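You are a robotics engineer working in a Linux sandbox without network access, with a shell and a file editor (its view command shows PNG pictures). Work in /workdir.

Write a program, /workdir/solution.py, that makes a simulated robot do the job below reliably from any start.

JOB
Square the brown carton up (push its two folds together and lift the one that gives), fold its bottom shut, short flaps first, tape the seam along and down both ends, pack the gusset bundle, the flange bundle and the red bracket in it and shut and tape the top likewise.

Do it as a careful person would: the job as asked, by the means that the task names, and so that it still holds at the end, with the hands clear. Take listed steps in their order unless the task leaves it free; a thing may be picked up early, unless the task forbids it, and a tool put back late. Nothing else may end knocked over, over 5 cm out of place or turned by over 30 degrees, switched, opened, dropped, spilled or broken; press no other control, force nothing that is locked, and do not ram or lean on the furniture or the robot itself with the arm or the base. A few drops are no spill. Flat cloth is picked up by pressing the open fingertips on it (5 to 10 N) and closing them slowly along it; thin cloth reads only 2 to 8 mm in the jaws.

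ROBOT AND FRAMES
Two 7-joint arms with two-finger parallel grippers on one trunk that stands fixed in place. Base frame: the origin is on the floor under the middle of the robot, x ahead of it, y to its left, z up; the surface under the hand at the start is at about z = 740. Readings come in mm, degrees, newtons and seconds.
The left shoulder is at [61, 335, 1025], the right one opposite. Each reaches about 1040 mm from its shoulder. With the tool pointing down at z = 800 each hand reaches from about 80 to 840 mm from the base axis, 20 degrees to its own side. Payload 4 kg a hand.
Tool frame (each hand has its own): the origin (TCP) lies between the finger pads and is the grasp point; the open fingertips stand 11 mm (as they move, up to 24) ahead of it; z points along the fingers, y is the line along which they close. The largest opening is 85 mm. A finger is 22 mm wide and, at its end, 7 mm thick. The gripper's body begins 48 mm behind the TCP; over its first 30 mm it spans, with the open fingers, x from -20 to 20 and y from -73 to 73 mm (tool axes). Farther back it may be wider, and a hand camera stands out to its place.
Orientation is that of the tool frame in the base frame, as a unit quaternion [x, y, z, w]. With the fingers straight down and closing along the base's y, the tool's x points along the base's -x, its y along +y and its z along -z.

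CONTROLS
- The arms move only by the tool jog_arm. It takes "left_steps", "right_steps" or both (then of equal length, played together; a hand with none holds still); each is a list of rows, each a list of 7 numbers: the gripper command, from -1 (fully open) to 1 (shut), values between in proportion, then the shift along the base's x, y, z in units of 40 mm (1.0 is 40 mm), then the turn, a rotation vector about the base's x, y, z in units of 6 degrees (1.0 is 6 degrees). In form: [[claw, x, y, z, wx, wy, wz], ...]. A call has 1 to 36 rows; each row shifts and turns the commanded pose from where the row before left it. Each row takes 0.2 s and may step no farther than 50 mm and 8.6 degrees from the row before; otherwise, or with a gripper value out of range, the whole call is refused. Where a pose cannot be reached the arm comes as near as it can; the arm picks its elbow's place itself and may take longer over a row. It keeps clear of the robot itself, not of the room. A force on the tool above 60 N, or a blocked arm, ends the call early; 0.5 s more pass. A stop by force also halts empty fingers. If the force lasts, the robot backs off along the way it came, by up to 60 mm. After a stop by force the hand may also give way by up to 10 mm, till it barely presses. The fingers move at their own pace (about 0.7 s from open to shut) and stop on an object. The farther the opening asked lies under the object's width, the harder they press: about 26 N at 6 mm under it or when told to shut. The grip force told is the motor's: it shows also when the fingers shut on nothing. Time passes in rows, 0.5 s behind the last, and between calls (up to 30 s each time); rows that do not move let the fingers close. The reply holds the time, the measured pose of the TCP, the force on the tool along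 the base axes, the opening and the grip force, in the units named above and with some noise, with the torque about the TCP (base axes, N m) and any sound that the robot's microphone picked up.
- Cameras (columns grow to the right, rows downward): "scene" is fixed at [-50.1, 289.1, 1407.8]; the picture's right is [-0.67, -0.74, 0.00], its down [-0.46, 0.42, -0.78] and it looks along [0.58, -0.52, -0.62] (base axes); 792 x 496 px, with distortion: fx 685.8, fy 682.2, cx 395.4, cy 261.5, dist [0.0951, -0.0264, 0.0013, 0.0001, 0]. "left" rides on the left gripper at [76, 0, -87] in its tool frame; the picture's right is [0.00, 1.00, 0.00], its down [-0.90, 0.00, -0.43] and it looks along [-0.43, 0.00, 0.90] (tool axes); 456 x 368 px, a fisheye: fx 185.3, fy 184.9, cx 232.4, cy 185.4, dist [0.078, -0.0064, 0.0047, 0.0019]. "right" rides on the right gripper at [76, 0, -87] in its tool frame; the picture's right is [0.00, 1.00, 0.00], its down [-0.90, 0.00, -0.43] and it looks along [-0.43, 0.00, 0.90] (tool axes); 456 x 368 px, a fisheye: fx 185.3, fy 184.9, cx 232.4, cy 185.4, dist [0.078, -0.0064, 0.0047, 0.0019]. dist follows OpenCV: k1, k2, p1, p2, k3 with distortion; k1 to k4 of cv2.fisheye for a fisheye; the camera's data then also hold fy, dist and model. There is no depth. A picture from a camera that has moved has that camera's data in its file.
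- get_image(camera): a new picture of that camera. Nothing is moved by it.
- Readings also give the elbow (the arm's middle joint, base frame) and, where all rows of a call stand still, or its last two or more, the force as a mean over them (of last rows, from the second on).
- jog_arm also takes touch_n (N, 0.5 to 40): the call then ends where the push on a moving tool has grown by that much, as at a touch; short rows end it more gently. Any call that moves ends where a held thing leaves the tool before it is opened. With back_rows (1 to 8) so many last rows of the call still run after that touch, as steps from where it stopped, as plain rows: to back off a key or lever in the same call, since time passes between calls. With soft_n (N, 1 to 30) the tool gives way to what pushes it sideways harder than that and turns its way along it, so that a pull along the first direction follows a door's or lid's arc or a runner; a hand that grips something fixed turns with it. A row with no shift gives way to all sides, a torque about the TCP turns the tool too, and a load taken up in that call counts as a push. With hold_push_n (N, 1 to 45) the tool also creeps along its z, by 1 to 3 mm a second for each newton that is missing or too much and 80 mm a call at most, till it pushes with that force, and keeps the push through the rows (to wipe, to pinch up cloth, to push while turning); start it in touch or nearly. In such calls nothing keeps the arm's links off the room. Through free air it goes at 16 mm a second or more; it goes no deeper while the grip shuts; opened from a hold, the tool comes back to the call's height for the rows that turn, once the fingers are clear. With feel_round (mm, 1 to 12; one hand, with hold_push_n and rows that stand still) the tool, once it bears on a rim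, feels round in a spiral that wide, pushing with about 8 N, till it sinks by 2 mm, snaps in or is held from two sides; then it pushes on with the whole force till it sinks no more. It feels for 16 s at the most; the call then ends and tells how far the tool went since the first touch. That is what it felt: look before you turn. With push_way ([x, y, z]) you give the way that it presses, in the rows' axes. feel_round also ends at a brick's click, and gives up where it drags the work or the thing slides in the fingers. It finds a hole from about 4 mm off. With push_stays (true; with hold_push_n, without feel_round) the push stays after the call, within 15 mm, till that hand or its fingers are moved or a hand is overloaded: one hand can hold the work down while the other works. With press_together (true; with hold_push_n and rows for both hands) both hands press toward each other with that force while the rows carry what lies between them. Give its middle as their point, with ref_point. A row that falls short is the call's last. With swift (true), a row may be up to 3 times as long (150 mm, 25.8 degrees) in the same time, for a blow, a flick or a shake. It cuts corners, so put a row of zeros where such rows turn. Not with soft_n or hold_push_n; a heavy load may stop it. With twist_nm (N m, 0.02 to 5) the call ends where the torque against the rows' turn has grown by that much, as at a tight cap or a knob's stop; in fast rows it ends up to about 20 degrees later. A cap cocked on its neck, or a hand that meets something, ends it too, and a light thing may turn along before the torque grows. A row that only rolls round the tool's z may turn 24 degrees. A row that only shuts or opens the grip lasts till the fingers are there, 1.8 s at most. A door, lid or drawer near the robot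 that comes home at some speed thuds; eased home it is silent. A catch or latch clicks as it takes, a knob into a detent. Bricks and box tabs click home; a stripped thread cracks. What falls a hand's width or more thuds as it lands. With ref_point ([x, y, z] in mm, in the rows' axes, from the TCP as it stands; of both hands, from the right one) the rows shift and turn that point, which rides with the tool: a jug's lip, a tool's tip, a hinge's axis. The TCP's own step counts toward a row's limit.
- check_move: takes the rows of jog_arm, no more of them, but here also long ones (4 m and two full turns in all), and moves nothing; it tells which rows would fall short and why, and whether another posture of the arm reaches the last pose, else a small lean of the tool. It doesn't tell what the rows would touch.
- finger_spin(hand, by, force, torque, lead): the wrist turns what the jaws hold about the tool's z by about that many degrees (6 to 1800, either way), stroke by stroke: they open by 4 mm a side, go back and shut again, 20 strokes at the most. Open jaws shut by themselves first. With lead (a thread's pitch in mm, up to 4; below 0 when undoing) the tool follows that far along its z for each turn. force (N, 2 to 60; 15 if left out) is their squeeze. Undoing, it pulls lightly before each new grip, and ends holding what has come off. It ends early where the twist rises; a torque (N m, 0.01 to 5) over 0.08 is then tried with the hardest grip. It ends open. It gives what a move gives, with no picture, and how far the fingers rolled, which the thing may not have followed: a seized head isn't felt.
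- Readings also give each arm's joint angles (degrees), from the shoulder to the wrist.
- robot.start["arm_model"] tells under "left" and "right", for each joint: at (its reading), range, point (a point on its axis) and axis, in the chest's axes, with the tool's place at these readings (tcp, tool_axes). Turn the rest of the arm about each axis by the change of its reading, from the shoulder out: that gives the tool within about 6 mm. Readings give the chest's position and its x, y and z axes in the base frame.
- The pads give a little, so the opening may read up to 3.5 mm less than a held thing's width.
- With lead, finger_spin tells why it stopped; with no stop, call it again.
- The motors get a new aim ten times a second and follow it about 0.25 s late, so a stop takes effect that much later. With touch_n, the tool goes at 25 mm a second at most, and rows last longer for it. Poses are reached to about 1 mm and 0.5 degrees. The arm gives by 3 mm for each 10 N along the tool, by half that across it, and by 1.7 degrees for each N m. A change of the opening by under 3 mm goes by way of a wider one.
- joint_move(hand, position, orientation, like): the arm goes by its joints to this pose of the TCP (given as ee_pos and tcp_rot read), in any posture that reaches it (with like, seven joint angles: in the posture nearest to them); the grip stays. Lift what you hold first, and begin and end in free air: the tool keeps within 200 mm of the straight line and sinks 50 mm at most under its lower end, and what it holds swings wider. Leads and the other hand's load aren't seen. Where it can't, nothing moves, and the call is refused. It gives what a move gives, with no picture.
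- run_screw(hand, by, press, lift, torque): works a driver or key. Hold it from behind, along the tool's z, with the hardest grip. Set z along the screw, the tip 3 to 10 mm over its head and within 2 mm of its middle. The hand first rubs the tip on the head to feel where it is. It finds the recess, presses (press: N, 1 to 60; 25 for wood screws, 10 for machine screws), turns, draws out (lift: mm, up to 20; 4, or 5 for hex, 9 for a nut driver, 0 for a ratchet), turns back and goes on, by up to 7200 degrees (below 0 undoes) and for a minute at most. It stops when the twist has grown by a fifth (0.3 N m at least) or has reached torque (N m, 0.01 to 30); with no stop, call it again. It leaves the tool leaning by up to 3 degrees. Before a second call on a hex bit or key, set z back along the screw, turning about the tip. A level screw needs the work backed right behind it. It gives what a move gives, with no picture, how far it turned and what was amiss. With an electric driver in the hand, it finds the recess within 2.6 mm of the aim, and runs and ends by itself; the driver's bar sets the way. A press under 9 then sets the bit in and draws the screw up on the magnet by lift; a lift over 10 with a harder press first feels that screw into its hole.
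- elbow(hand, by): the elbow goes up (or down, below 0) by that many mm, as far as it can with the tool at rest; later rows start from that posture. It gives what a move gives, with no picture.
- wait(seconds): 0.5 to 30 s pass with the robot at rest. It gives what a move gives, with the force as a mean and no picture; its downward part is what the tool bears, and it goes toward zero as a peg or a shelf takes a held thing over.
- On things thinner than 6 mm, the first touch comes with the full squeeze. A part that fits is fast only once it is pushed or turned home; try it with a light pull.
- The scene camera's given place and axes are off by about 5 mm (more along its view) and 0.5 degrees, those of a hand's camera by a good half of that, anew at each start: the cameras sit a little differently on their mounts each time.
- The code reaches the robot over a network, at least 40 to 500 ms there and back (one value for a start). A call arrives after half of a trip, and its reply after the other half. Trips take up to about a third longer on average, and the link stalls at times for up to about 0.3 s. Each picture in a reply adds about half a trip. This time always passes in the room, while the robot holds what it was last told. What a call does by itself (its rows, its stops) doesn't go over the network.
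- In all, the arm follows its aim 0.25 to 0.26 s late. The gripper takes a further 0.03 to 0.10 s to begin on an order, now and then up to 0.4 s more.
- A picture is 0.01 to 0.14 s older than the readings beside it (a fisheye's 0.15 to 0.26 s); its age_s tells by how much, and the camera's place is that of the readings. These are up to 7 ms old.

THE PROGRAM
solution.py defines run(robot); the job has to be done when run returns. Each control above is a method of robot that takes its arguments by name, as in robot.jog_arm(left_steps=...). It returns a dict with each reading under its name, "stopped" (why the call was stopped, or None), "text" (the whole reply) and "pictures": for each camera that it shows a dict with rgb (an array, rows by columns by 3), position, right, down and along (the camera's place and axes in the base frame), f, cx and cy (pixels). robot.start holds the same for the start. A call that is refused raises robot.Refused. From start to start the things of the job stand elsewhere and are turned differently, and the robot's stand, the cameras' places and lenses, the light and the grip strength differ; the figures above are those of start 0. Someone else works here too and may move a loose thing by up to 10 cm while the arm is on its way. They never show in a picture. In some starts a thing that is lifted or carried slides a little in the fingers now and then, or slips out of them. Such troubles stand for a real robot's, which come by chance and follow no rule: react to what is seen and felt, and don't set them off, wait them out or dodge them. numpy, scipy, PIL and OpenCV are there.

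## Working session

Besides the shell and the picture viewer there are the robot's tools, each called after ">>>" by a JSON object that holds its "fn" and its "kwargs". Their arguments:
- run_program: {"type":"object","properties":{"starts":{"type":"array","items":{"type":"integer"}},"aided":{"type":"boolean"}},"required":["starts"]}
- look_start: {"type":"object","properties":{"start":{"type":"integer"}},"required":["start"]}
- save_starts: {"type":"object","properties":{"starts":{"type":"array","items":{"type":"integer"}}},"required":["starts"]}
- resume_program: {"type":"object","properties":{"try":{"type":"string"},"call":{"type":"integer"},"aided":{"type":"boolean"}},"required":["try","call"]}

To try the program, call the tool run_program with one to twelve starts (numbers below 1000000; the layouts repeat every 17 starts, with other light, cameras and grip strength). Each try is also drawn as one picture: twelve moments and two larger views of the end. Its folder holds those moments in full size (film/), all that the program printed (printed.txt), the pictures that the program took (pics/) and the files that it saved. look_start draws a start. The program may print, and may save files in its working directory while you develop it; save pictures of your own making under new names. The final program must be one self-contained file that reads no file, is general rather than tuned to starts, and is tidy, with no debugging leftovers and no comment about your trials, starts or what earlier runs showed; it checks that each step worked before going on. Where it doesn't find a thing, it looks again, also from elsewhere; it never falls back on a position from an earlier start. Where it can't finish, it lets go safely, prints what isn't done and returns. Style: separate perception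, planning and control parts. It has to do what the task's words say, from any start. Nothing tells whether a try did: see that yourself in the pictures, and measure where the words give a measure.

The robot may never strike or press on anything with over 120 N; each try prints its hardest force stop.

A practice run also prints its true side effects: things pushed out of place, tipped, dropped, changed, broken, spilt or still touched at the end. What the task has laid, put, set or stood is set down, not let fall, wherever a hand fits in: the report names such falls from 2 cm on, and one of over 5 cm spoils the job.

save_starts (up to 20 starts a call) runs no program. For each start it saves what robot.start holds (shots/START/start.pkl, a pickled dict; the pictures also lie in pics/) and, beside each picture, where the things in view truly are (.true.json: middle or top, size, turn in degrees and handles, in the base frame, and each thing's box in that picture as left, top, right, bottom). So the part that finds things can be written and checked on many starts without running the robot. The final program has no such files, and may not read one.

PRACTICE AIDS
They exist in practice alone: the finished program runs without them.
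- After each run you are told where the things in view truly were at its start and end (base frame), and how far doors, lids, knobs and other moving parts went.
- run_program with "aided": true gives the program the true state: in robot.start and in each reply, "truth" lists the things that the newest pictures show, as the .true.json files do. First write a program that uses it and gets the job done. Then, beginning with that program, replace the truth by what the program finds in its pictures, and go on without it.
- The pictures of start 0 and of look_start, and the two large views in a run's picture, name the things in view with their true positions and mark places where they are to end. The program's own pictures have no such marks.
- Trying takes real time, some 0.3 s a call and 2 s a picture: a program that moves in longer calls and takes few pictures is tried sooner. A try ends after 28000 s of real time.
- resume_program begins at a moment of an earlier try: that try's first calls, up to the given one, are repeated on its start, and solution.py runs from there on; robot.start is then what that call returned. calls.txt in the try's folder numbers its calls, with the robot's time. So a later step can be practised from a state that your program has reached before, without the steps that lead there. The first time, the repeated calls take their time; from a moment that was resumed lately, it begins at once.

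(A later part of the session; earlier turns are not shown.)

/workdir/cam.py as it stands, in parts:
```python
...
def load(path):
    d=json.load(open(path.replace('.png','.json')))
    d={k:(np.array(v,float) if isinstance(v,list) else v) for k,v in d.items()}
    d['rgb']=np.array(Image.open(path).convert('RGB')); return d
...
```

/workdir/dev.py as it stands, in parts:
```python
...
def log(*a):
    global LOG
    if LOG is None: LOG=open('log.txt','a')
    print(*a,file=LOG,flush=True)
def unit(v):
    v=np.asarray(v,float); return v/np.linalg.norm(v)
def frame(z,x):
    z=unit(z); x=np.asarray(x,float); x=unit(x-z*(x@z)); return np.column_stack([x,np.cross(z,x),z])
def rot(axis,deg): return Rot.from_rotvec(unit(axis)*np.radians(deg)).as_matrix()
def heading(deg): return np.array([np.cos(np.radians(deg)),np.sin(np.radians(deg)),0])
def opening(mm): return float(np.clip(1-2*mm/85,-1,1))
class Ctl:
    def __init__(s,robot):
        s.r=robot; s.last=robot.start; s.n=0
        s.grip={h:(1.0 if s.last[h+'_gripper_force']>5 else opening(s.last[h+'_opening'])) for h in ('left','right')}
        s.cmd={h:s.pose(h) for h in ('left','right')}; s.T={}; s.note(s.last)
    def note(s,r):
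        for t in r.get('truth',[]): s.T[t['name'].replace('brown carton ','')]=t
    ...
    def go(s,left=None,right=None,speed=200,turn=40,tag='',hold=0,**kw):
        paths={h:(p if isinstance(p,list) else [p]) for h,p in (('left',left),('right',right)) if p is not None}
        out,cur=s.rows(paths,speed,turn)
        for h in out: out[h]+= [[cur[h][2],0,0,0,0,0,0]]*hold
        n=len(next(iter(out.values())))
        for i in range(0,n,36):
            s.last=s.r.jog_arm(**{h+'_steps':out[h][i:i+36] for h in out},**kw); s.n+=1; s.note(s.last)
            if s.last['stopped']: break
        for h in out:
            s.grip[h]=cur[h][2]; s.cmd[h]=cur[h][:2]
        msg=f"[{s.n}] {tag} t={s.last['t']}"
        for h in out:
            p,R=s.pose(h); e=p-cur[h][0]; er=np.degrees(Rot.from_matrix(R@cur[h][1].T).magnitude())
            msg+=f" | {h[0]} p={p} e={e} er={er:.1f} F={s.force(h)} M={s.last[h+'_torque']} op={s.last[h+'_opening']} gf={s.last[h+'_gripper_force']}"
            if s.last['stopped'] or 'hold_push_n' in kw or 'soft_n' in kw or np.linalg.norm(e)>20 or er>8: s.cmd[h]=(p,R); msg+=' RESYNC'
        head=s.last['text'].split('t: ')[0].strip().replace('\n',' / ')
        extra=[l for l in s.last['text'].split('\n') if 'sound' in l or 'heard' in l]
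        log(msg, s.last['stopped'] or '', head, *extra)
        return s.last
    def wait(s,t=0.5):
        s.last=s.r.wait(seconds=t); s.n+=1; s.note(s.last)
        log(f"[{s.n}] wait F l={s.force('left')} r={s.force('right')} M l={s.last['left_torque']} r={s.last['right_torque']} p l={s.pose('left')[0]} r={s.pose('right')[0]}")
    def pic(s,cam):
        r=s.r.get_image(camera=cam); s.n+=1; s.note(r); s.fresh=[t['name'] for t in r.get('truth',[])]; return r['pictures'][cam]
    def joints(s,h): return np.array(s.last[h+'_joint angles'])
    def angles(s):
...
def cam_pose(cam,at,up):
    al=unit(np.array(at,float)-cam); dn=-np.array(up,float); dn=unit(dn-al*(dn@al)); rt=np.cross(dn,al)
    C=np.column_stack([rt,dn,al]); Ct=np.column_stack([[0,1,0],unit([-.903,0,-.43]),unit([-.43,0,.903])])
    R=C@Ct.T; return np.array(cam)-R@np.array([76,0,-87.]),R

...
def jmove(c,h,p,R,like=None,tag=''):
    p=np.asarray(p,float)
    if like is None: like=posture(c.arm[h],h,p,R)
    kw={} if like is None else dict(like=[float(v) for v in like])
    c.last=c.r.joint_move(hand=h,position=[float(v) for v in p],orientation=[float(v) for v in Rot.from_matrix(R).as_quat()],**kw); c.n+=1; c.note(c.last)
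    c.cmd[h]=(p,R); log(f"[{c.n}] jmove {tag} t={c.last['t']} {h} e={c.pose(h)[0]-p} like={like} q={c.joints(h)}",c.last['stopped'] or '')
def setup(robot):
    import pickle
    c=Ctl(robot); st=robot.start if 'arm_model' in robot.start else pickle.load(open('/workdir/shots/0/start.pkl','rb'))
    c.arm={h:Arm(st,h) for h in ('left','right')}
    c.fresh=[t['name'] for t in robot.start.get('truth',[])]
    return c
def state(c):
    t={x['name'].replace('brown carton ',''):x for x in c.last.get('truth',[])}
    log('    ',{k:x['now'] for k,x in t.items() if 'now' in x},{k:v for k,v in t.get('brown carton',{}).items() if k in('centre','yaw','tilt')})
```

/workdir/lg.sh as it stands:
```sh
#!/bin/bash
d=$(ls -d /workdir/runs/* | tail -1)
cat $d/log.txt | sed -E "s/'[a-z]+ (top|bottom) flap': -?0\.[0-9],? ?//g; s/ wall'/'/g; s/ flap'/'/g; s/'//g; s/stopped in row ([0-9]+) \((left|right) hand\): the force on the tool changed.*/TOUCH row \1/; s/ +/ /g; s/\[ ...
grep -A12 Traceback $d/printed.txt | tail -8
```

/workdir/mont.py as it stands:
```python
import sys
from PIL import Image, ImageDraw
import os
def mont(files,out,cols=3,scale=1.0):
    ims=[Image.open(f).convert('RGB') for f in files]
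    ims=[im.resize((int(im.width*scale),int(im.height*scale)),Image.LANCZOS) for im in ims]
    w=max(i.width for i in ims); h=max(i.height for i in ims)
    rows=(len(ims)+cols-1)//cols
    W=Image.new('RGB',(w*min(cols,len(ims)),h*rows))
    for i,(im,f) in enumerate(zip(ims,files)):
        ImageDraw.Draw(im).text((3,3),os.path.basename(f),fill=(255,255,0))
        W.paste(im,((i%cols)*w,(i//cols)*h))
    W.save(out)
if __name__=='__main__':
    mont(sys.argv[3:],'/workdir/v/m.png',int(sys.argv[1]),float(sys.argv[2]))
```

```bash
cd /workdir; ./lg.sh;  d=$(ls -d runs/* | tail -1); python3 mont.py 3 .7 $(ls $d/pics/*_left.png | tail -1) $(ls $d/pics/*_right.png | tail -1) $(ls $d/pics/*_scene.png | awk 'NR==2||NR==6||NR==8||NR==10')
```

```text
[1] jmove t=13.3 left e=[0.3 0.4 -0.6] like=[36.1 36.7 -2.5 79.9 1.7 63.5 -108.9] q=[37.1 36.6 -0.7 79.9 0.3 63.4 -107.9] 
[2] jmove t=26.2 right e=[0.3 0. 0.2] like=[-26.7 8.6 -15.5 125.9 3.2 45.8 -100.9] q=[-24.9 8.6 -13.4 125.7 2.7 46.1 -99.9] 
[3] t=28.1 | l p=[479.3 -0.9 787.6] e=[0. -0.6 -0.4] er=0.3 F=[0.9 -0.6 -0.2] M=[0.04, 0.02, -0.02] op=30.5 gf=0.1 | r p=[338.8 -388.4 790. ] e=[0.4 -1. 2. ] er=0.2 F=[-0.2 -0.3 0.3] M=[0.01, 0.0, -0.03] op=30.0 gf=0.1 
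[4] t=29.7 | l p=[477.9 -2.4 764.1] e=[-0.7 -0.3 -0.4] er=0.2 F=[0.2 0.4 0.3] M=[-0.01, -0.03, -0.01] op=30.5 gf=0.0 | r p=[338.9 -385.3 765.3] e=[-0.1 0.2 0.8] er=0.2 F=[1. -0.3 0.7] M=[-0.05, 0.01, -0.01] op=30.0 gf=0.1 
[8] close 6 t=31.3 | l p=[476.4 -7.1 764.5] e=[-0.1 0.7 0. ] er=0.3 F=[0.8 0.9 -0.4] M=[-0.06, 0.03, 0.02] op=30.5 gf=0.0 | r p=[340.2 -380. 764.5] e=[-0.9 -0.1 0. ] er=0.2 F=[0.1 0.5 -0.6] M=[-0.02, -0.01, 0.02] op=30.0 gf=0.0 
 {left: 2.0, right: 2.0, back: 178.0, } {centre: [435.0, -123.0, 742.0], yaw: -110.0, tilt: 0}
[9] close 9 t=32.5 | l p=[476.8 -9.9 765. ] e=[1.3 0.7 0.5] er=0.3 F=[1.2 2.3 0.7] M=[0.02, -0.07, 0.0] op=30.5 gf=0.1 | r p=[341.4 -377.2 764.4] e=[-0.7 -0.1 -0.1] er=0.0 F=[-1.5 -3. -0.4] M=[-0.01, 0.02, 0.07] op=30.3 gf=0.1 
 {left: 2.0, right: 2.0, back: 178.0, } {centre: [435.0, -123.0, 742.0], yaw: -110.0, tilt: 0}
[10] close 12 t=33.6 | l p=[477. -9.2 765.1] e=[2.5 4.2 0.6] er=0.6 F=[2.6 5.2 1.7] M=[0.1, 0.0, -0.04] op=30.5 gf=0.6 | r p=[341.5 -376.3 764.5] e=[-1.6 -2. 0. ] er=0.2 F=[-1.8 -6. 0.2] M=[-0.06, 0.01, 0.09] op=30.3 gf=0.0 
 {left: 2.0, right: 2.0, back: 178.0, } {centre: [435.0, -122.0, 742.0], yaw: -110.0, tilt: 0}
[11] close 15 t=34.8 | l p=[477.3 -8.9 765.1] e=[3.8 7.3 0.6] er=0.8 F=[3.9 9.6 2. ] M=[0.2, -0.06, -0.12] op=30.5 gf=0.3 | r p=[341.5 -375.6 764.7] e=[-2.7 -4.2 0.2] er=0.4 F=[-3.2 -10.5 1. ] M=[-0.16, 0.1, 0.08] op=30.1 gf=0.4 
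 {left: 2.0, right: 2.0, back: 178.0, } {centre: [435.0, -122.0, 742.0], yaw: -110.0, tilt: 0}
[12] close 18 t=35.9 | l p=[478.1 -8.1 765.1] e=[5.7 11. 0.6] er=1.3 F=[5.4 14.9 2.3] M=[0.29, -0.14, -0.23] op=30.5 gf=0.2 | r p=[341.1 -374.2 764.6] e=[-4.1 -5.6 0.1] er=0.7 F=[-6.2 -15.3 1.5] M=[-0.32, 0.13, 0.17] op=30.1 gf=0.3 
 {left: 2.0, right: 2.0, back: 178.0, } {centre: [436.0, -121.0, 742.0], yaw: -110.0, tilt: 0}
[13] close 21 t=37.1 | l p=[478.1 -8.1 765.1] e=[6.7 13.8 0.6] er=1.6 F=[6.5 18.5 2.9] M=[0.35, -0.15, -0.24] op=30.5 gf=0.2 | r p=[341.2 -374.1 764.7] e=[-5. -8.3 0.2] er=0.9 F=[-7.6 -19.6 1.6] M=[-0.32, 0.07, 0.2] op=30.1 gf=0.4 
 {left: 2.0, right: 2.0, back: 178.0, } {centre: [436.0, -121.0, 742.0], yaw: -110.0, tilt: 0}
[14] close 24 t=38.3 | l p=[478.3 -7.4 765.2] e=[7.9 17.3 0.7] er=1.8 F=[9. 22.7 2.9] M=[0.5, 0.0, -0.3] op=30.5 gf=0.2 | r p=[341.5 -373.1 764.8] e=[-5.8 -10.1 0.3] er=1.3 F=[-10.1 -25. 1.9] M=[-0.5, -0.01, 0.27] op=30.1 gf=0.1 
 {left: 2.0, right: 2.0, back: 178.0, } {centre: [436.0, -120.0, 742.0], yaw: -110.0, tilt: 0}
[15] close 27 t=39.4 | l p=[478.9 -6.7 765.2] e=[9.5 20.8 0.7] er=2.2 F=[9.3 26.7 7. ] M=[0.57, -0.09, -0.34] op=30.5 gf=0.5 RESYNC | r p=[341.4 -372. 765. ] e=[-6.9 -11.8 0.5] er=1.4 F=[-10.9 -29.5 2. ] M=[-0.54, 0.08, 0.33] op=30.1 gf=0.0 
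 {left: 2.0, right: 2.0, back: 178.0, } {centre: [436.0, -119.0, 742.0], yaw: -110.0, tilt: 0}
[16] a=3 t=40.6 | r p=[341.4 -371.2 767.3] e=[-6.9 -11.2 0.2] er=1.4 F=[-10.2 -26.8 0.3] M=[-0.56, 0.06, 0.25] op=30.1 gf=0.2 
 {left: 3.0, right: 3.0, back: 177.1, } {centre: [436.0, -118.0, 742.0], yaw: -110.0, tilt: 0}
[18] a=4 t=41.8 | r p=[341.2 -371.3 769. ] e=[-7.2 -11.5 -0.7] er=1.5 F=[-10.1 -28.7 0.7] M=[-0.55, 0.05, 0.24] op=30.1 gf=0.1 
 {left: 3.6, right: 3.6, back: 176.4, } {centre: [436.0, -118.0, 742.0], yaw: -110.0, tilt: 0}
[20] a=6 t=43.1 | r p=[341.7 -371.1 774. ] e=[-6.9 -11.7 -0.9] er=1.5 F=[-11. -28.9 0.9] M=[-0.64, 0.09, 0.32] op=30.1 gf=0.1 
 {left: 5.5, right: 5.5, back: 174.5, } {centre: [437.0, -118.0, 742.0], yaw: -110.0, tilt: 0}
[22] a=10 t=44.3 | r p=[342. -369.3 785.7] e=[-7.1 -11.3 0.4] er=1.6 F=[-10.8 -29.6 4. ] M=[-0.57, 0.15, 0.21] op=30.1 gf=0.2 
 {left: 10.1, right: 10.1, back: 169.9, } {centre: [437.0, -118.0, 742.0], yaw: -110.0, tilt: 0}
[24] a=15 t=45.8 | r p=[343.2 -366.3 799.8] e=[-6.8 -10.9 1.7] er=1.5 F=[-10.7 -28.3 6.1] M=[-0.46, 0.22, 0.17] op=30.1 gf=0.3 
 {left: 15.6, right: 15.6, back: 164.4, } {centre: [437.0, -118.0, 742.0], yaw: -110.0, tilt: 0}
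[26] a=20 t=47.2 | r p=[344.6 -363. 812.9] e=[-6.8 -11.3 2.3] er=1.5 F=[-12.7 -28.8 8.4] M=[-0.47, 0.18, 0.17] op=30.5 gf=0.4 
 {left: 20.9, right: 20.9, back: 159.2, } {centre: [437.0, -118.0, 742.0], yaw: -110.0, tilt: 0}
[28] a=30 t=48.9 | r p=[349.2 -351.6 838.7] e=[-6. -10.3 4.4] er=1.3 F=[-11.1 -25.6 13.4] M=[-0.33, 0.24, 0.22] op=30.8 gf=1.3 
 {left: 31.9, right: 31.8, back: 148.2, } {centre: [437.0, -118.0, 742.0], yaw: -110.0, tilt: 0}
[30] a=45 t=50.7 | r p=[363.2 -320.5 865.9] e=[-0.1 -1.6 0.6] er=0.2 F=[-1.7 -2.4 0.3] M=[0.02, -0.03, 0.04] op=29.3 gf=0.2 
 {left: 62.9, right: 62.9, back: 117.1, } {centre: [427.0, -142.0, 744.0], yaw: -110.0, tilt: 1}
```

View /workdir/v/m.png

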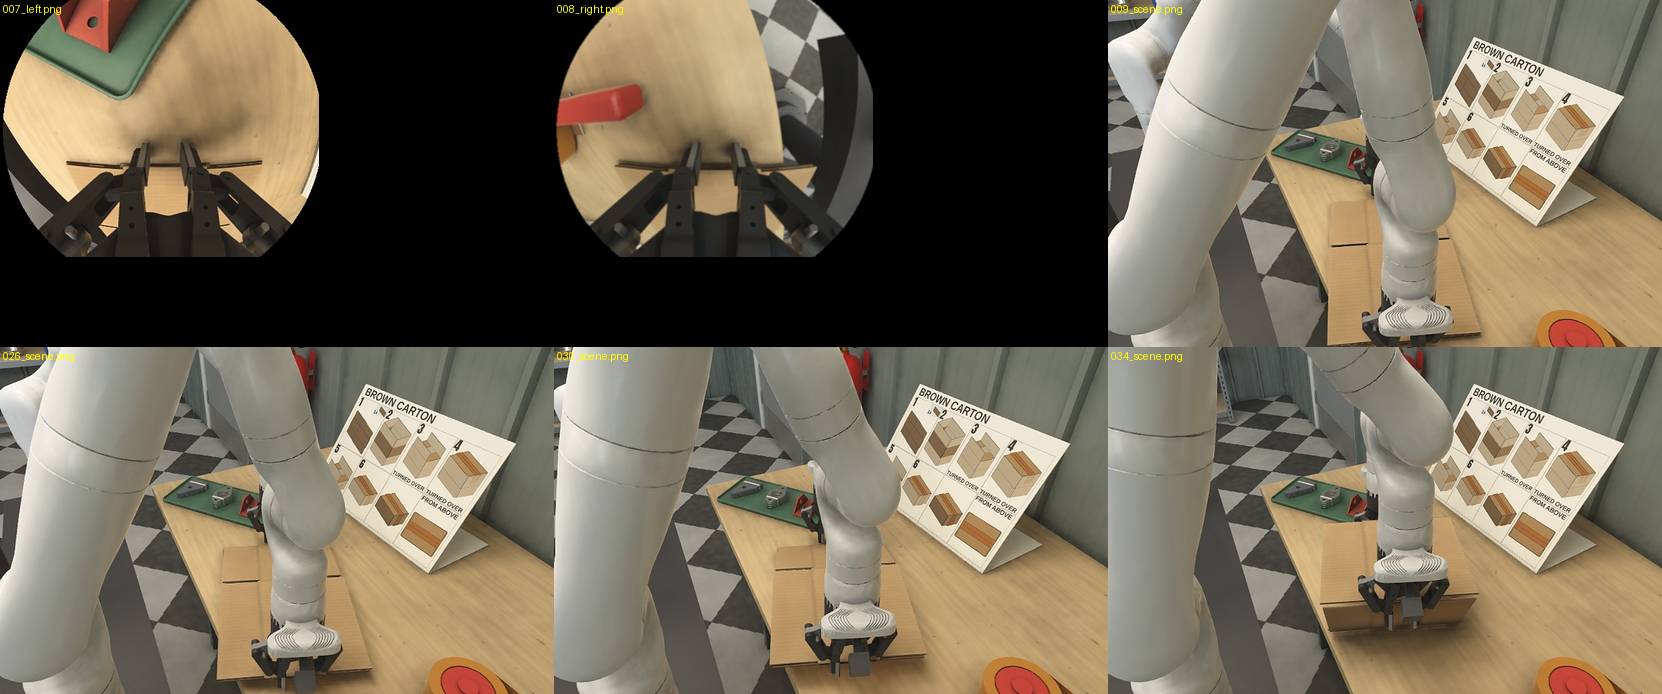

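```bash
cd /workdir; python3 - <<'EOF'
s=open('dev.py').read()
s=s.replace("        log(msg, s.last['stopped'] or '', head, *extra)\n","        log(msg, s.last['stopped'] or '', head, *extra); s.save()\n")
s=s.replace("    def joints(s,h)","""    def save(s):
        import pickle
        os.makedirs('st',exist_ok=True); pickle.dump((s.cmd,s.grip,s.T,s.n,s.mem),open(f'st/{s.n}.pkl','wb'))
    def restore(s,run,n):
        import pickle,glob
        d=glob.glob(f'/workdir/runs/{run:03d}_*')[0]
        k=max(int(f[:-4]) for f in os.listdir(d+'/st') if int(f[:-4])<=n)
        s.cmd,s.grip,s.T,_,s.mem=pickle.load(open(f'{d}/st/{k}.pkl','rb')); s.n=n; s.note(s.last)
    def joints(s,h)""")
s=s.replace("s.r=robot; s.last=robot.start; s.n=0","s.r=robot; s.last=robot.start; s.n=0; s.mem={}")
s=s.replace("np.linalg.norm(e)>20 or er>8","np.linalg.norm(e)>35 or er>8")
s=s.replace("q={c.joints(h)}\",c.last['stopped'] or '')","q={c.joints(h)}\",c.last['stopped'] or ''); c.save()")
s+='''
def tcp(pt,R,local): return np.asarray(pt,float)-R@np.array(local,float)
'''
open('dev.py','w').write(s)
EOF
cat > solution.py <<'EOF'
import sys; sys.path.insert(0,'/workdir')
from dev import *
def run(robot):
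    c=setup(robot)
    b=c.T['inside']; cx=heading(b['yaw']); cy=np.cross(Z,cx); o=np.array(b['top'],float)+42*cy; o[2]=740; 
    W=lambda x,y,z:o+cx*x+cy*y+Z*z
    g=opening(30)
    RL=frame(-Z,-cx)
    RR=frame(-Z,cx)
    Lc=[-11,0,23]; Rc=[-11,0,14]
    jmove(c,'left',tcp(W(-125,0,150),RL,Lc),RL)
    jmove(c,'right',tcp(W(275,0,150),RR,Rc),RR)
    c.go(left=(tcp(W(-120,0,25),RL,Lc),RL,g),right=(tcp(W(270,0,35),RR,Rc),RR,g),hold=3)
    c.go(left=(tcp(W(-118,0,1.5),RL,Lc),),right=(tcp(W(268,0,10.5),RR,Rc),),speed=50,hold=2)
    def L(pre,lean): R=rot(cy,-lean)@RL; return (tcp(W(-110+pre,0,1.5+22*np.sin(np.radians(lean))),R,Lc),R)
    def Rr(a,pre,lean,dz=0):
        t=np.radians(a); R=rot(cy,-lean)@RR; p=W(110+150*np.cos(t),0,5+150*np.sin(t)+dz); d=unit(p-W(-110,0,5))
        return (tcp(p-d*pre,R,Rc),R)
    c.go(left=L(18,0),right=Rr(2,13,0),speed=25,hold=2,tag='press'); state(c)
    c.go(left=[L(18,0),L(12,0),L(8,0)],right=[Rr(6,13,0),Rr(10,9,0),Rr(20,5,0)],speed=40,hold=2,tag='lift'); state(c)
    c.pic('scene')
    for a,ll,rl in [(30,5,5),(45,10,15),(60,15,25),(75,20,30),(90,30,35),(80,30,35),(70,30,35),(60,30,30),(50,30,25),(75,30,35),(100,35,40),(115,40,45),(130,50,50),(115,50,50),(100,50,45),(90,50,40),(80,50,35),(70,50,35),(60,50,30),(50,50,30)]:
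        c.go(left=L(3,ll),right=Rr(a,0,rl),speed=60,hold=3,tag=f'a={a}'); state(c)
        if a in (60,90,130): c.pic('scene')
EOF
```

```text
(no output)
```

>>> {"fn": "run_program", "kwargs": {"starts": [9], "aided": true}}

```text
start 9: the program ran to its end; ended at 74 s after 33 calls; force stops 0; side effects: pc carton back is still touched; picture: runs/006_start9/film.png
truly, at the start (base frame, mm): gusset bundle middle [365.0, 288.0, 754.0], turned -141.0 degrees; brown carton inside top [395.0, -109.0, 818.0], turned -110.0 degrees; flange bundle middle [424.0, 215.0, 757.0], turned -141.0 degrees; red bracket middle [484.0, 141.0, 763.0], turned -141.0 degrees; green goods tray middle [424.0, 215.0, 745.0], turned -141.0 degrees; brown carton left wall middle [446.0, -90.0, 748.0], turned to 2.0 degrees (shut 90.0, open 0.0); brown carton left top flap middle [524.0, -118.0, 748.0], turned to 0.0 degrees (shut 90.0, open 0.0); brown carton left bottom flap middle [369.0, -62.0, 748.0], turned to 0.0 degrees (shut 90.0, open 0.0); brown carton front top flap middle [516.0, -152.0, 742.0], turned to 0.0 degrees (shut 90.0, open 0.0); brown carton front bottom flap middle [353.0, -94.0, 742.0], turned to 0.0 degrees (shut 90.0, open 0.0); brown carton back wall middle [384.0, -264.0, 751.0], turned to 178.0 degrees (shut 90.0, open 0.0); brown carton back top flap middle [466.0, -293.0, 751.0], turned to 0.0 degrees (shut 90.0, open 0.0); brown carton back bottom flap middle [303.0, -235.0, 751.0], turned to 0.0 degrees (shut 90.0, open 0.0); brown carton right wall middle [372.0, -297.0, 744.0], turned to 2.0 degrees (shut 90.0, open 0.0); brown carton right top flap middle [450.0, -325.0, 744.0], turned to -0.0 degrees (shut 90.0, open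 0.0); brown carton right bottom flap middle [295.0, -270.0, 744.0], turned to -0.0 degrees (shut 90.0, open 0.0)
truly, at the end (base frame, mm): gusset bundle middle [365.0, 288.0, 754.0], turned -141.0 degrees; brown carton inside top [398.0, -108.0, 819.0], turned -110.0 degrees; flange bundle middle [424.0, 215.0, 757.0], turned -141.0 degrees; red bracket middle [483.0, 142.0, 763.0], turned -140.0 degrees; brown carton left wall middle [457.0, -68.0, 798.0], turned to 44.5 degrees (shut 90.0, open 0.0); brown carton right wall middle [381.0, -278.0, 795.0], turned to 44.5 degrees (shut 90.0, open 0.0); brown carton back wall middle [401.0, -223.0, 851.0], turned to 135.5 degrees (shut 90.0, open 0.0); brown carton left bottom flap middle [379.0, -40.0, 798.0], turned to 0.0 degrees (shut 90.0, open 0.0); brown carton left top flap middle [534.0, -96.0, 798.0], turned to 0.0 degrees (shut 90.0, open 0.0); brown carton right bottom flap middle [304.0, -249.0, 795.0], turned to -0.0 degrees (shut 90.0, open 0.0); brown carton right top flap middle [459.0, -305.0, 795.0], turned to -0.0 degrees (shut 90.0, open 0.0); brown carton back bottom flap middle [320.0, -194.0, 851.0], turned to 0.0 degrees (shut 90.0, open 0.0); brown carton back top flap middle [482.0, -253.0, 851.0], turned to 0.0 degrees (shut 90.0, open 0.0); brown carton front bottom flap middle [356.0, -93.0, 743.0], turned to 0.5 degrees (shut 90.0, open 0.0); brown carton front top flap middle [518.0, -152.0, 742.0], turned to 0.2 degrees (shut 90.0, open 0.0); green goods tray middle [424.0, 215.0, 745.0], turned -141.0 degrees
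truly, parts that move: brown carton left wall turns from 90 (shut) to 0 (open) degrees: 2 at the start, 2 to 135 on the way, 44.5 at the end; brown carton left top flap turns from 90 (shut) to 0 (open) degrees: 0 at the start, 0 to 0 on the way, 0 at the end; brown carton left bottom flap turns from 90 (shut) to 0 (open) degrees: 0 at the start, 0 to 0 on the way, 0 at the end; brown carton front top flap turns from 90 (shut) to 0 (open) degrees: 0 at the start, 0 to 0.2 on the way, 0.2 at the end; brown carton front bottom flap turns from 90 (shut) to 0 (open) degrees: 0 at the start, 0 to 0.5 on the way, 0.5 at the end; brown carton back wall turns from 90 (shut) to 0 (open) degrees: 178 at the start, 45 to 178 on the way, 135.5 at the end; brown carton back top flap turns from 90 (shut) to 0 (open) degrees: 0 at the start, 0 to 0 on the way, 0 at the end; brown carton back bottom flap turns from 90 (shut) to 0 (open) degrees: 0 at the start, 0 to 0 on the way, 0 at the end
```

```bash
cd /workdir; ./lg.sh 400 | sed -E 's/ (M|e)=\[[^]]*\]//g; s/ (er|op|gf|t)=[0-9.]+//g' | tail -n +5 | paste - - ;  d=$(ls -d runs/* | tail -1); python3 mont.py 3 .7 $(ls $d/pics/*_scene.png | tail -6)
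```

```text
[5] press | l p=[478. -9.6 765.1] F=[7.6 22.5 3.3] | r p=[341.5 -375.5 764.2] F=[-8.1 -22.8 2.4] 	 {left: 2.0, right: 2.0, back: 178.0, } {}
[6] lift | l p=[478.4 -7.9 764.9] F=[4.6 12.5 1.7] | r p=[342.9 -371.5 809.4] F=[-5. -14.5 1.1] 	 {left: 2.0, right: 2.0, back: 178.0, } {}
[8] a=30 | l p=[479.1 -2.2 764.1] F=[3.8 11.7 -1.7] | r p=[346.4 -362.6 835. ] F=[-4.4 -10.3 2. ] 	 {left: 2.0, right: 2.0, back: 178.0, } {}
[9] a=45 | l p=[477.5 -6.3 765.9] F=[2.6 3.4 -1.1] | r p=[355.9 -335.2 866.6] F=[-1.1 -3.9 1.4] 	 {left: 45.2, right: 45.2, back: 134.9, } {}
[10] a=60 | l p=[477.4 -4.6 765.6] F=[1. 3.1 -1.6] | r p=[368.7 -303.1 892.5] F=[-1.7 -5.3 4.6] 	 {left: 61.1, right: 61.1, back: 118.9, } {}
[12] a=75 | l p=[478. -3.7 766.1] F=[0.7 4.5 -1.7] | r p=[381.6 -267.3 908.7] F=[-1.4 -2.8 5.7] 	 {left: 77.2, right: 77.2, back: 102.8, } {centre: [434.0, -125.0, 746.0], yaw: -110.0, tilt: 2}
[13] a=90 | l p=[476.6 -3.6 767.6] F=[0.2 0.1 -1.8] | r p=[396.3 -226.9 912.2] F=[-0.3 -2.4 3.3] 	 {left: 96.4, right: 96.4, back: 83.6, } {centre: [432.0, -128.0, 748.0], yaw: -110.0, tilt: 3}
[15] a=80 | l p=[476.9 -3.5 767.6] F=[0.3 0.7 -1.3] | r p=[387.1 -253. 908.9] F=[-0.6 -1.2 1.3] 	 {left: 86.1, right: 86.1, back: 93.9, } {centre: [433.0, -128.0, 748.0], yaw: -110.0, tilt: 3}
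[16] a=70 | l p=[476.8 -3.5 767.7] F=[1.2 0.8 -0.8] | r p=[378.3 -276.9 902.3] F=[0.1 -1.9 2.9] 	 {left: 75.8, right: 75.8, back: 104.2, } {centre: [433.0, -127.0, 748.0], yaw: -110.0, tilt: 3}
[17] a=60 | l p=[476.9 -3.2 767.6] F=[-0.1 0.5 -0.9] | r p=[369.1 -300. 891.9] F=[0. -1.5 2.3] 	 {left: 65.7, right: 65.7, back: 114.3, } {centre: [432.0, -127.0, 747.0], yaw: -110.0, tilt: 3}
[19] a=50 | l p=[477.3 -2.7 767.7] F=[1.7 1.9 -0.4] | r p=[361.2 -321.2 876.6] F=[-0.7 -2.7 1.6] 	 {left: 55.5, right: 55.5, back: 124.5, } {centre: [433.0, -126.0, 747.0], yaw: -110.0, tilt: 3}
[20] a=75 | l p=[477. -3.2 767.4] F=[1.4 0.5 -0.7] | r p=[383.5 -265.5 906.5] F=[-0.6 0.1 0.2] 	 {left: 80.6, right: 80.6, back: 99.4, } {centre: [433.0, -127.0, 747.0], yaw: -110.0, tilt: 3}
[21] a=100 | l p=[478.7 -2.6 767. ] F=[-0.3 0.8 -0.7] | r p=[404.8 -202.4 909.7] F=[0. -1.6 -1.1] 	 {left: 105.8, right: 105.8, back: 74.2, } {centre: [433.0, -127.0, 750.0], yaw: -110.0, tilt: 3}
[22] a=115 | l p=[480.9 0.9 766.8] F=[2. 4.7 -1.5] | r p=[417.8 -168.2 897.9] F=[-1.5 -4.8 1. ] 	 {left: 128.5, back: 51.5, right: 128.5, } {centre: [426.0, -148.0, 754.0], yaw: -110.0, tilt: 6}
[23] a=130 | l p=[482. 1.8 764.1] F=[3.4 4.8 -2.3] | r p=[429.8 -138.6 887.3] F=[-4.9 -10.4 26. ] 	 {left: 135.0, back: 45.0, right: 135.0, } {centre: [428.0, -144.0, 753.0], yaw: -110.0, tilt: 6}
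[25] a=115 | l p=[479.4 -1.1 764.7] F=[-0.4 0.6 -0.2] | r p=[418.7 -164.4 898. ] F=[0.3 -1.2 0.2] 	 {left: 121.8, back: 58.2, right: 121.8, } {centre: [423.0, -155.0, 742.0], yaw: -110.0, tilt: 0}
[26] a=100 | l p=[479.3 -0.9 764.9] F=[0.7 0.5 0.7] | r p=[405.9 -199.4 912.4] F=[-0.2 2.2 5.6] 	 {left: 109.9, back: 70.1, right: 109.9, } {centre: [421.0, -162.0, 742.0], yaw: -110.0, tilt: 0}
[27] a=90 | l p=[479.4 -0.3 765.1] F=[0.6 0.5 -0.3] | r p=[397. -224.1 918.9] F=[1.1 2.5 17.2] 	 {left: 100.5, back: 79.5, right: 100.5, } {centre: [421.0, -162.0, 742.0], yaw: -110.0, tilt: 0}
[29] a=80 | l p=[479.1 -0.3 765.1] F=[0.3 0.1 0.5] | r p=[387.9 -250.5 921.7] F=[-2.6 -0.1 29.3] 	 {left: 90.7, back: 89.3, right: 90.7, } {centre: [421.0, -162.0, 742.0], yaw: -110.0, tilt: 0}
[30] a=70 | l p=[479.1 -0.4 765.3] F=[0.3 -0.5 0.2] | r p=[377.2 -280.6 918.4] F=[-4.2 -8. 39.6] 	 {left: 78.3, back: 101.7, right: 78.3, } {centre: [421.0, -162.0, 742.0], yaw: -110.0, tilt: 0}
[31] a=60 | l p=[479.4 -0.5 764.9] F=[0.6 0.1 -1.1] RESYNC | r p=[370.3 -300.4 891.5] F=[-0.7 -0.5 -0.2] RESYNC stopped in row 6 (right hand): the held thing left the tool; the commanded pose is now the measured one 	 {left: 51.9, right: 51.9, back: 128.1, } {centre: [438.0, -122.0, 742.0], yaw: -110.0, tilt: 0}
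[33] a=50 | l p=[479.7 0.4 765. ] F=[0.2 0.9 -0.6] | r p=[363.3 -319.6 877.8] F=[0.1 0. 0.7] 	 {left: 44.5, right: 44.5, back: 135.5, } {centre: [437.0, -122.0, 742.0], yaw: -110.0, tilt: 0}
```

View /workdir/v/m.png

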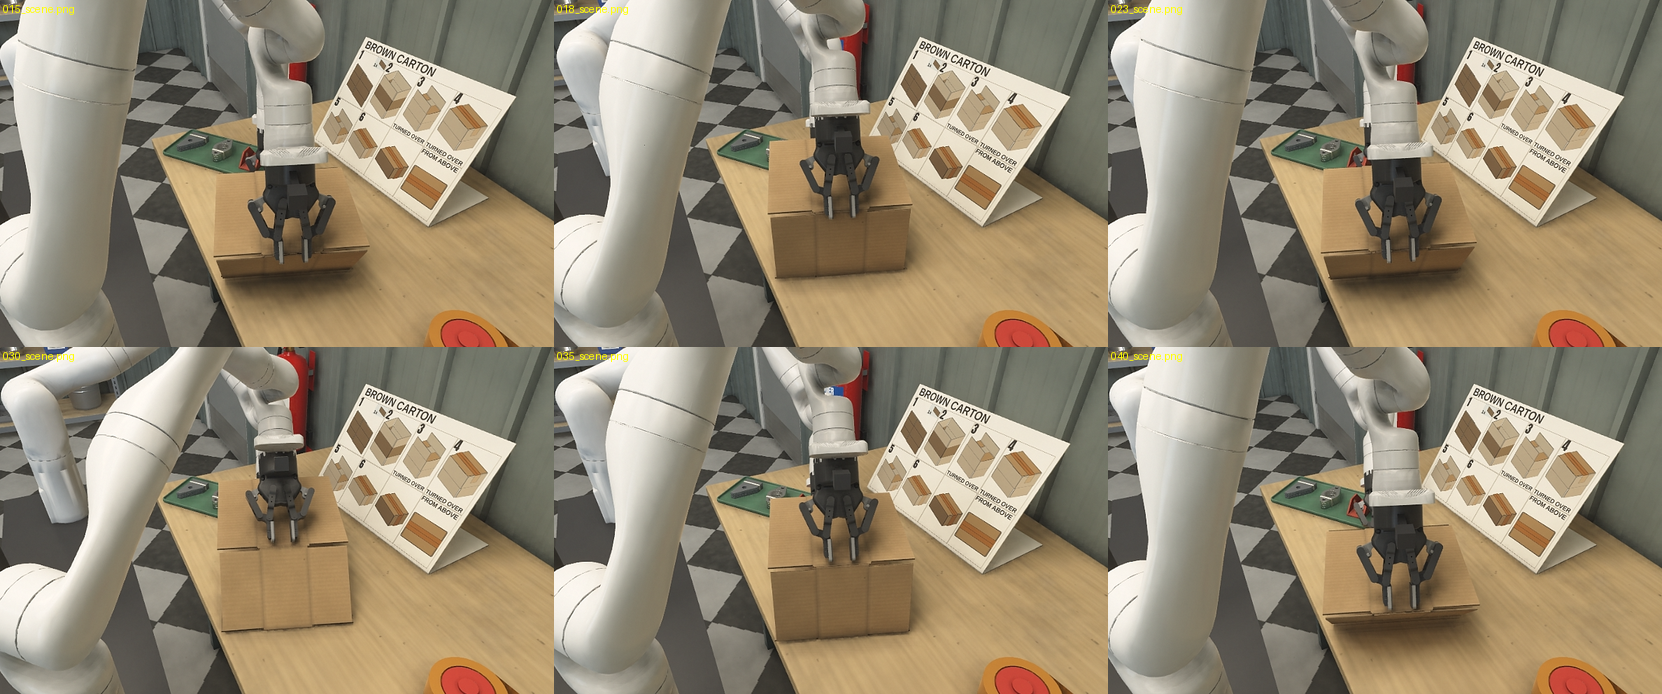

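```bash
cd /workdir; cat > solution.py <<'EOF'
import sys; sys.path.insert(0,'/workdir')
from dev import *
def run(robot):
    c=setup(robot); c.restore(6,25)
    cx=heading(-110); cy=np.cross(Z,cx)
    p,R=c.cmd['right']
    for k in range(1,7):
        c.go(right=(p+(Z+cx*.3)*8*k,),speed=30,hold=2); state(c)
    c.go(right=(p+Z*100,)); c.pic('scene'); state(c)
    c.wait(10); state(c)
    c.wait(30); state(c)
EOF
```

```text
(no output)
```

>>> {"fn": "resume_program", "kwargs": {"try": "006_start9", "call": 25, "aided": true}}

```text
start 9: the program ran to its end; ended at 113 s after 10 calls; force stops 0; side effects: none; picture: runs/007_start9/film.png
truly, at the start (base frame, mm): gusset bundle middle [365.0, 288.0, 754.0], turned -141.0 degrees; brown carton inside top [395.0, -109.0, 818.0], turned -110.0 degrees; flange bundle middle [424.0, 215.0, 757.0], turned -141.0 degrees; red bracket middle [484.0, 141.0, 763.0], turned -141.0 degrees; green goods tray middle [424.0, 215.0, 745.0], turned -141.0 degrees; brown carton left wall middle [446.0, -90.0, 748.0], turned to 2.0 degrees (shut 90.0, open 0.0); brown carton left top flap middle [524.0, -118.0, 748.0], turned to 0.0 degrees (shut 90.0, open 0.0); brown carton left bottom flap middle [369.0, -62.0, 748.0], turned to 0.0 degrees (shut 90.0, open 0.0); brown carton front top flap middle [516.0, -152.0, 742.0], turned to 0.0 degrees (shut 90.0, open 0.0); brown carton front bottom flap middle [353.0, -94.0, 742.0], turned to 0.0 degrees (shut 90.0, open 0.0); brown carton back wall middle [384.0, -264.0, 751.0], turned to 178.0 degrees (shut 90.0, open 0.0); brown carton back top flap middle [466.0, -293.0, 751.0], turned to 0.0 degrees (shut 90.0, open 0.0); brown carton back bottom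 flap middle [303.0, -235.0, 751.0], turned to 0.0 degrees (shut 90.0, open 0.0); brown carton right wall middle [372.0, -297.0, 744.0], turned to 2.0 degrees (shut 90.0, open 0.0); brown carton right top flap middle [450.0, -325.0, 744.0], turned to -0.0 degrees (shut 90.0, open 0.0); brown carton right bottom flap middle [295.0, -270.0, 744.0], turned to -0.0 degrees (shut 90.0, open 0.0)
truly, at the end (base frame, mm): brown carton middle [423.0, -155.0, 742.0], turned -110.0 degrees; gusset bundle middle [365.0, 288.0, 754.0], turned -141.0 degrees; brown carton inside top [383.0, -141.0, 818.0], turned -110.0 degrees; flange bundle middle [424.0, 215.0, 757.0], turned -141.0 degrees; red bracket middle [483.0, 141.0, 763.0], turned -140.0 degrees; brown carton left wall middle [458.0, -60.0, 818.0], turned to 82.3 degrees (shut 90.0, open 0.0); brown carton back wall middle [416.0, -174.0, 894.0], turned to 97.7 degrees (shut 90.0, open 0.0); brown carton left top flap middle [535.0, -88.0, 818.0], turned to 0.0 degrees (shut 90.0, open 0.0); brown carton left bottom flap middle [380.0, -32.0, 818.0], turned to 0.0 degrees (shut 90.0, open 0.0); brown carton back bottom flap middle [335.0, -145.0, 894.0], turned to 0.0 degrees (shut 90.0, open 0.0); brown carton back top flap middle [497.0, -203.0, 894.0], turned to 0.0 degrees (shut 90.0, open 0.0); brown carton front top flap middle [504.0, -185.0, 742.0], turned to 0.0 degrees (shut 90.0, open 0.0); brown carton front bottom flap middle [342.0, -126.0, 742.0], turned to 0.3 degrees (shut 90.0, open 0.0); brown carton right wall middle [382.0, -270.0, 818.0], turned to 82.3 degrees (shut 90.0, open 0.0); green goods tray middle [424.0, 215.0, 745.0], turned -141.0 degrees; brown carton right bottom flap middle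 [304.0, -242.0, 818.0], turned to -0.0 degrees (shut 90.0, open 0.0)
truly, parts that move: brown carton left wall turns from 90 (shut) to 0 (open) degrees: 2 at the start, 2 to 135 on the way, 82.3 at the end; brown carton left top flap turns from 90 (shut) to 0 (open) degrees: 0 at the start, 0 to 0 on the way, 0 at the end; brown carton left bottom flap turns from 90 (shut) to 0 (open) degrees: 0 at the start, 0 to 0 on the way, 0 at the end; brown carton front top flap turns from 90 (shut) to 0 (open) degrees: 0 at the start, 0 to 0 on the way, 0 at the end; brown carton front bottom flap turns from 90 (shut) to 0 (open) degrees: 0 at the start, 0 to 0.3 on the way, 0.3 at the end; brown carton back wall turns from 90 (shut) to 0 (open) degrees: 178 at the start, 45 to 178 on the way, 97.7 at the end; brown carton back top flap turns from 90 (shut) to 0 (open) degrees: 0 at the start, 0 to 0 on the way, 0 at the end; brown carton back bottom flap turns from 90 (shut) to 0 (open) degrees: 0 at the start, 0 to 0 on the way, 0 at the end
```

```bash
cd /workdir; ./lg.sh 400 | sed -E 's/ (M|e)=\[[^]]*\]//g; s/ (er|op|gf|t)=[0-9.]+//g' 
```

```text
[26] | r p=[418.5 -167.1 905.4] F=[-0.5 -0.8 1.4] 
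 {left: 115.9, back: 64.1, right: 115.9, } {}
[27] | r p=[417.5 -168.7 914.2] F=[0. -0.9 0.3] 
 {left: 107.0, back: 73.0, right: 107.0, } {}
[28] | r p=[417.7 -171.4 922.1] F=[0.4 -0.2 1. ] 
 {back: 97.4, left: 82.6, right: 82.6, } {}
[29] | r p=[416.7 -173.6 930.1] F=[-0.1 0. 1.3] 
 {back: 97.7, left: 82.3, right: 82.3, } {}
[30] | r p=[415.7 -175.6 937.8] F=[-0.5 0.1 0.1] 
 {back: 97.7, left: 82.3, right: 82.3, } {}
[31] | r p=[415.6 -178. 946.1] F=[0. 0.9 -0.3] 
 {back: 97.7, left: 82.3, right: 82.3, } {}
[32] | r p=[419.4 -162.8 998.5] F=[0.6 -0.1 -0.3] 
 {left: 82.3, back: 97.7, right: 82.3, } {}
[34] wait F l=[0.2 0.1 -0.3] r=[-0.7 0.1 -0.4] M l=[0.02, -0.03, -0.01] r=[-0.02, 0.01, -0.01] p l=[479.6 -0.9 764.4] r=[419.5 -163.1 998. ]
 {left: 82.3, back: 97.7, right: 82.3, } {centre: [423.0, -155.0, 742.0], yaw: -110.0, tilt: 0}
[35] wait F l=[0.5 0.1 0.3] r=[-0.7 0.3 0.3] M l=[0.01, -0.02, -0.02] r=[0.0, 0.01, 0.03] p l=[479.7 -0.9 764.4] r=[419.5 -163.1 998. ]
 {left: 82.3, back: 97.7, right: 82.3, } {centre: [423.0, -155.0, 742.0], yaw: -110.0, tilt: 0}
```

```bash
cd /workdir; cat >> dev.py <<'EOF'
ROLLER=np.array([141.5,-50.5,0])
def gun_grasp(beta=45,x=-55,z=4):
    b=np.radians(beta); R=frame([np.sin(b),0,-np.cos(b)],[np.cos(b),0,np.sin(b)]); return np.array([x,-17.5,z]),R
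def gun_pose(P,alpha,s,G):
    a=np.radians(alpha); Xg=-(np.cos(a)*s+np.sin(a)*Z); Zg=np.cross(Z,s); Rg=np.column_stack([Xg,np.cross(Zg,Xg),Zg])
    return np.asarray(P,float)+Rg@(G[0]-ROLLER),Rg@G[1]
EOF
cat > solution.py <<'EOF'
import sys; sys.path.insert(0,'/workdir')
from dev import *
def run(robot):
    c=setup(robot)
    g=c.T['red tape gun']; o=np.array(g['centre'],float); Rg=rot(Z,g['yaw'])
    G=gun_grasp()
    p=o+Rg@G[0]; R=Rg@G[1]
    jmove(c,'right',p+Z*150,R)
    c.go(right=(p+Z*50,R,opening(45)),hold=2); c.pic('right')
    c.go(right=(p,R),speed=60,hold=2); c.wait(1)
    c.go(right=(p,R,1),hold=4,tag='grip'); c.pic('right')
    c.go(right=(p+Z*15,R),speed=30,hold=3,tag='lift'); c.pic('right'); log(c.T['red tape gun'])
    c.go(right=(p+Z*150,R),speed=100,hold=3,tag='lift'); c.wait(2); c.pic('right'); log(c.T['red tape gun'])
    s=-X
    P=np.array([640,-470,860.])
    c.go(right=gun_pose(P,60,s,G),speed=100,turn=25,hold=3,tag='upright'); c.wait(2); log(c.joints('right')); c.pic('right'); log(c.T['red tape gun'])
    pl,Rl=cam_pose(np.array([520,-250,900.]),[580,-470,760],[0,0,1])
    jmove(c,'left',pl,Rl)
    c.pic('left'); c.pic('scene')
EOF
```

```text
(no output)
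```

>>> {"fn": "run_program", "kwargs": {"starts": [2], "aided": true}}

```text
start 2: the program ran to its end; ended at 47 s after 18 calls; force stops 0; side effects: pc gun is still touched; picture: runs/008_start2/film.png
truly, at the start (base frame, mm): brown carton middle [411.0, -141.0, 742.0], turned -89.0 degrees; gusset bundle middle [633.0, 238.0, 754.0], turned 133.0 degrees; brown carton inside top [368.0, -142.0, 818.0], turned -89.0 degrees; flange bundle middle [563.0, 174.0, 757.0], turned 133.0 degrees; red bracket middle [493.0, 109.0, 763.0], turned 133.0 degrees; green goods tray middle [563.0, 174.0, 745.0], turned 133.0 degrees; brown carton back top flap middle [500.0, -289.0, 751.0], turned to 0.0 degrees (shut 90.0, open 0.0); brown carton back wall middle [414.0, -291.0, 751.0], turned to 178.0 degrees (shut 90.0, open 0.0); brown carton front top flap middle [497.0, -139.0, 742.0], turned to 0.0 degrees (shut 90.0, open 0.0); brown carton left top flap middle [492.0, -104.0, 748.0], turned to 0.0 degrees (shut 90.0, open 0.0); brown carton back bottom flap middle [328.0, -293.0, 751.0], turned to 0.0 degrees (shut 90.0, open 0.0); brown carton left wall middle [410.0, -106.0, 748.0], turned to 2.0 degrees (shut 90.0, open 0.0); brown carton front bottom flap middle [324.0, -143.0, 742.0], turned to 0.0 degrees (shut 90.0, open 0.0); brown carton left bottom flap middle [327.0, -108.0, 748.0], turned to 0.0 degrees (shut 90.0, open 0.0); red tape gun middle [526.0, -538.0, 769.0], turned -27.0 degrees
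truly, at the end (base frame, mm): gusset bundle middle [633.0, 238.0, 754.0], turned 133.0 degrees; brown carton inside top [368.0, -142.0, 818.0], turned -89.0 degrees; flange bundle middle [563.0, 174.0, 757.0], turned 133.0 degrees; red bracket middle [493.0, 109.0, 763.0], turned 133.0 degrees; brown carton right top flap middle [497.0, -324.0, 744.0], turned to -0.0 degrees (shut 90.0, open 0.0); red tape gun middle [613.0, -466.0, 1008.0], turned 8.0 degrees; brown carton back top flap middle [500.0, -289.0, 751.0], turned to 0.0 degrees (shut 90.0, open 0.0); brown carton right wall middle [415.0, -326.0, 744.0], turned to 2.0 degrees (shut 90.0, open 0.0); brown carton back wall middle [414.0, -291.0, 751.0], turned to 178.0 degrees (shut 90.0, open 0.0); brown carton front top flap middle [497.0, -139.0, 742.0], turned to 0.0 degrees (shut 90.0, open 0.0); brown carton right bottom flap middle [332.0, -328.0, 744.0], turned to -0.0 degrees (shut 90.0, open 0.0); brown carton back bottom flap middle [328.0, -293.0, 751.0], turned to 0.0 degrees (shut 90.0, open 0.0); brown carton left top flap middle [492.0, -104.0, 748.0], turned to 0.0 degrees (shut 90.0, open 0.0); brown carton left wall middle [410.0, -106.0, 748.0], turned to 2.0 degrees (shut 90.0, open 0.0); brown carton front bottom flap middle [324.0, -143.0, 742.0], turned to 0.0 degrees (shut 90.0, open 0.0); brown carton left bottom flap middle [327.0, -108.0, 748.0], turned to 0.0 degrees (shut 90.0, open 0.0)
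truly, parts that move: brown carton back top flap turns from 90 (shut) to 0 (open) degrees: 0 at the start, 0 to 0 on the way, 0 at the end; brown carton back wall turns from 90 (shut) to 0 (open) degrees: 178 at the start, 178 to 178 on the way, 178 at the end; brown carton front top flap turns from 90 (shut) to 0 (open) degrees: 0 at the start, 0 to 0 on the way, 0 at the end; brown carton left top flap turns from 90 (shut) to 0 (open) degrees: 0 at the start, 0 to 0 on the way, 0 at the end; brown carton back bottom flap turns from 90 (shut) to 0 (open) degrees: 0 at the start, 0 to 0 on the way, 0 at the end; brown carton left wall turns from 90 (shut) to 0 (open) degrees: 2 at the start, 2 to 2 on the way, 2 at the end; brown carton front bottom flap turns from 90 (shut) to 0 (open) degrees: 0 at the start, 0 to 0 on the way, 0 at the end; brown carton left bottom flap turns from 90 (shut) to 0 (open) degrees: 0 at the start, 0 to 0 on the way, 0 at the end
```

```bash
cd /workdir; ./lg.sh 300 ;  d=$(ls -d runs/* | tail -1); python3 mont.py 3 1 $(ls $d/pics/*_right.png | tail -5 | sed 3d) $(ls $d/pics/*_left.png | tail -1) $(ls $d/pics/*_scene.png | tail -1)
```

```text
[1] jmove t=15.1 right e=[-0. 0.3 0.2] like=[-53.5 19.1 -34.8 140.4 149.9 25.3 -149.4] q=[-56.5 20. -38.7 140.4 147.4 26.3 -146.2] 
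[2] t=17.1 | r p=[467.9 -529.4 822.6] e=[-1.1 -0.8 -0.4] er=0.2 F=[0.1 -1. 0.3] M=[-0.01, 0.02, 0.0] op=45.2 gf=0.0 
[4] t=19.2 | r p=[468.7 -527.9 773.4] e=[-0.3 0.7 0.4] er=0.3 F=[0.3 -0.5 0.5] M=[0.0, 0.01, 0.01] op=45.2 gf=0.1 
[5] wait F l=[-0.3 0. 0.2] r=[-0.3 0.3 0.5] M l=[-0.01, 0.0, -0.01] r=[0.0, 0.01, 0.04] p l=[501.7 208.8 979.2] r=[468.7 -527.9 773.3]
[6] grip t=22.8 | r p=[468.7 -527.9 773.3] e=[-0.3 0.7 0.3] er=0.2 F=[0.2 -0.4 -0.7] M=[0.03, 0.02, 0.0] op=21.9 gf=23.4 
[8] lift t=24.7 | r p=[468.8 -528.4 788.2] e=[-0.2 0.2 0.2] er=0.2 F=[-0.3 -0.3 -5. ] M=[0.05, 0.34, 0.04] op=21.9 gf=23.3 
{name: red tape gun, centre: [527.0, -538.0, 781.0], size: [307.0, 125.0, 58.0], yaw: -27.0, tilt: 4, foot_top_z: [742.0, 820.0], handles: [[435.0, -511.0, 787.0]]}
[10] lift t=27.4 | r p=[467.3 -527.3 922.8] e=[-1.7 1.3 -0.2] er=0.2 F=[-0.4 0.4 -4.9] M=[0.07, 0.34, -0.01] op=21.9 gf=23.6 
[11] wait F l=[-0.4 -0.1 -0.3] r=[-0.1 -0.4 -3.6] M l=[-0.02, 0.01, 0.02] r=[0.08, 0.3, 0.01] p l=[501.7 208.8 979.2] r=[467.3 -527.3 922.8]
{name: red tape gun, centre: [525.0, -537.0, 915.0], size: [307.0, 125.0, 58.0], yaw: -27.0, tilt: 4, foot_top_z: [876.0, 955.0], handles: [[434.0, -511.0, 922.0]]}
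[13] upright t=35.2 | r p=[570.2 -473. 1047.4] e=[-0.1 1. 0.7] er=0.5 F=[0.4 -0.1 -3.3] M=[-0.02, 0.27, 0.02] op=21.9 gf=23.8 
[14] wait F l=[-0.2 0.3 1.4] r=[0.4 -0.6 -4.4] M l=[0.01, -0.01, 0.01] r=[-0.04, 0.24, 0.02] p l=[501.8 208.6 979.2] r=[570.2 -472.9 1047.2]
[-74.7 69. -94. 75.3 24.4 73.2 -76.4]
{name: red tape gun, centre: [613.0, -466.0, 1008.0], size: [307.0, 125.0, 58.0], yaw: 8.0, tilt: 93, foot_top_z: [842.0, 1173.0], handles: [[551.0, -472.0, 1079.0]]}
[16] jmove t=47.0 left e=[-0. -0.2 -0.3] like=[50.6 75.7 15.2 80.9 -149.4 70. 155.1] q=[50.4 75.6 15. 80.8 -148.9 69.8 155.2] 
```

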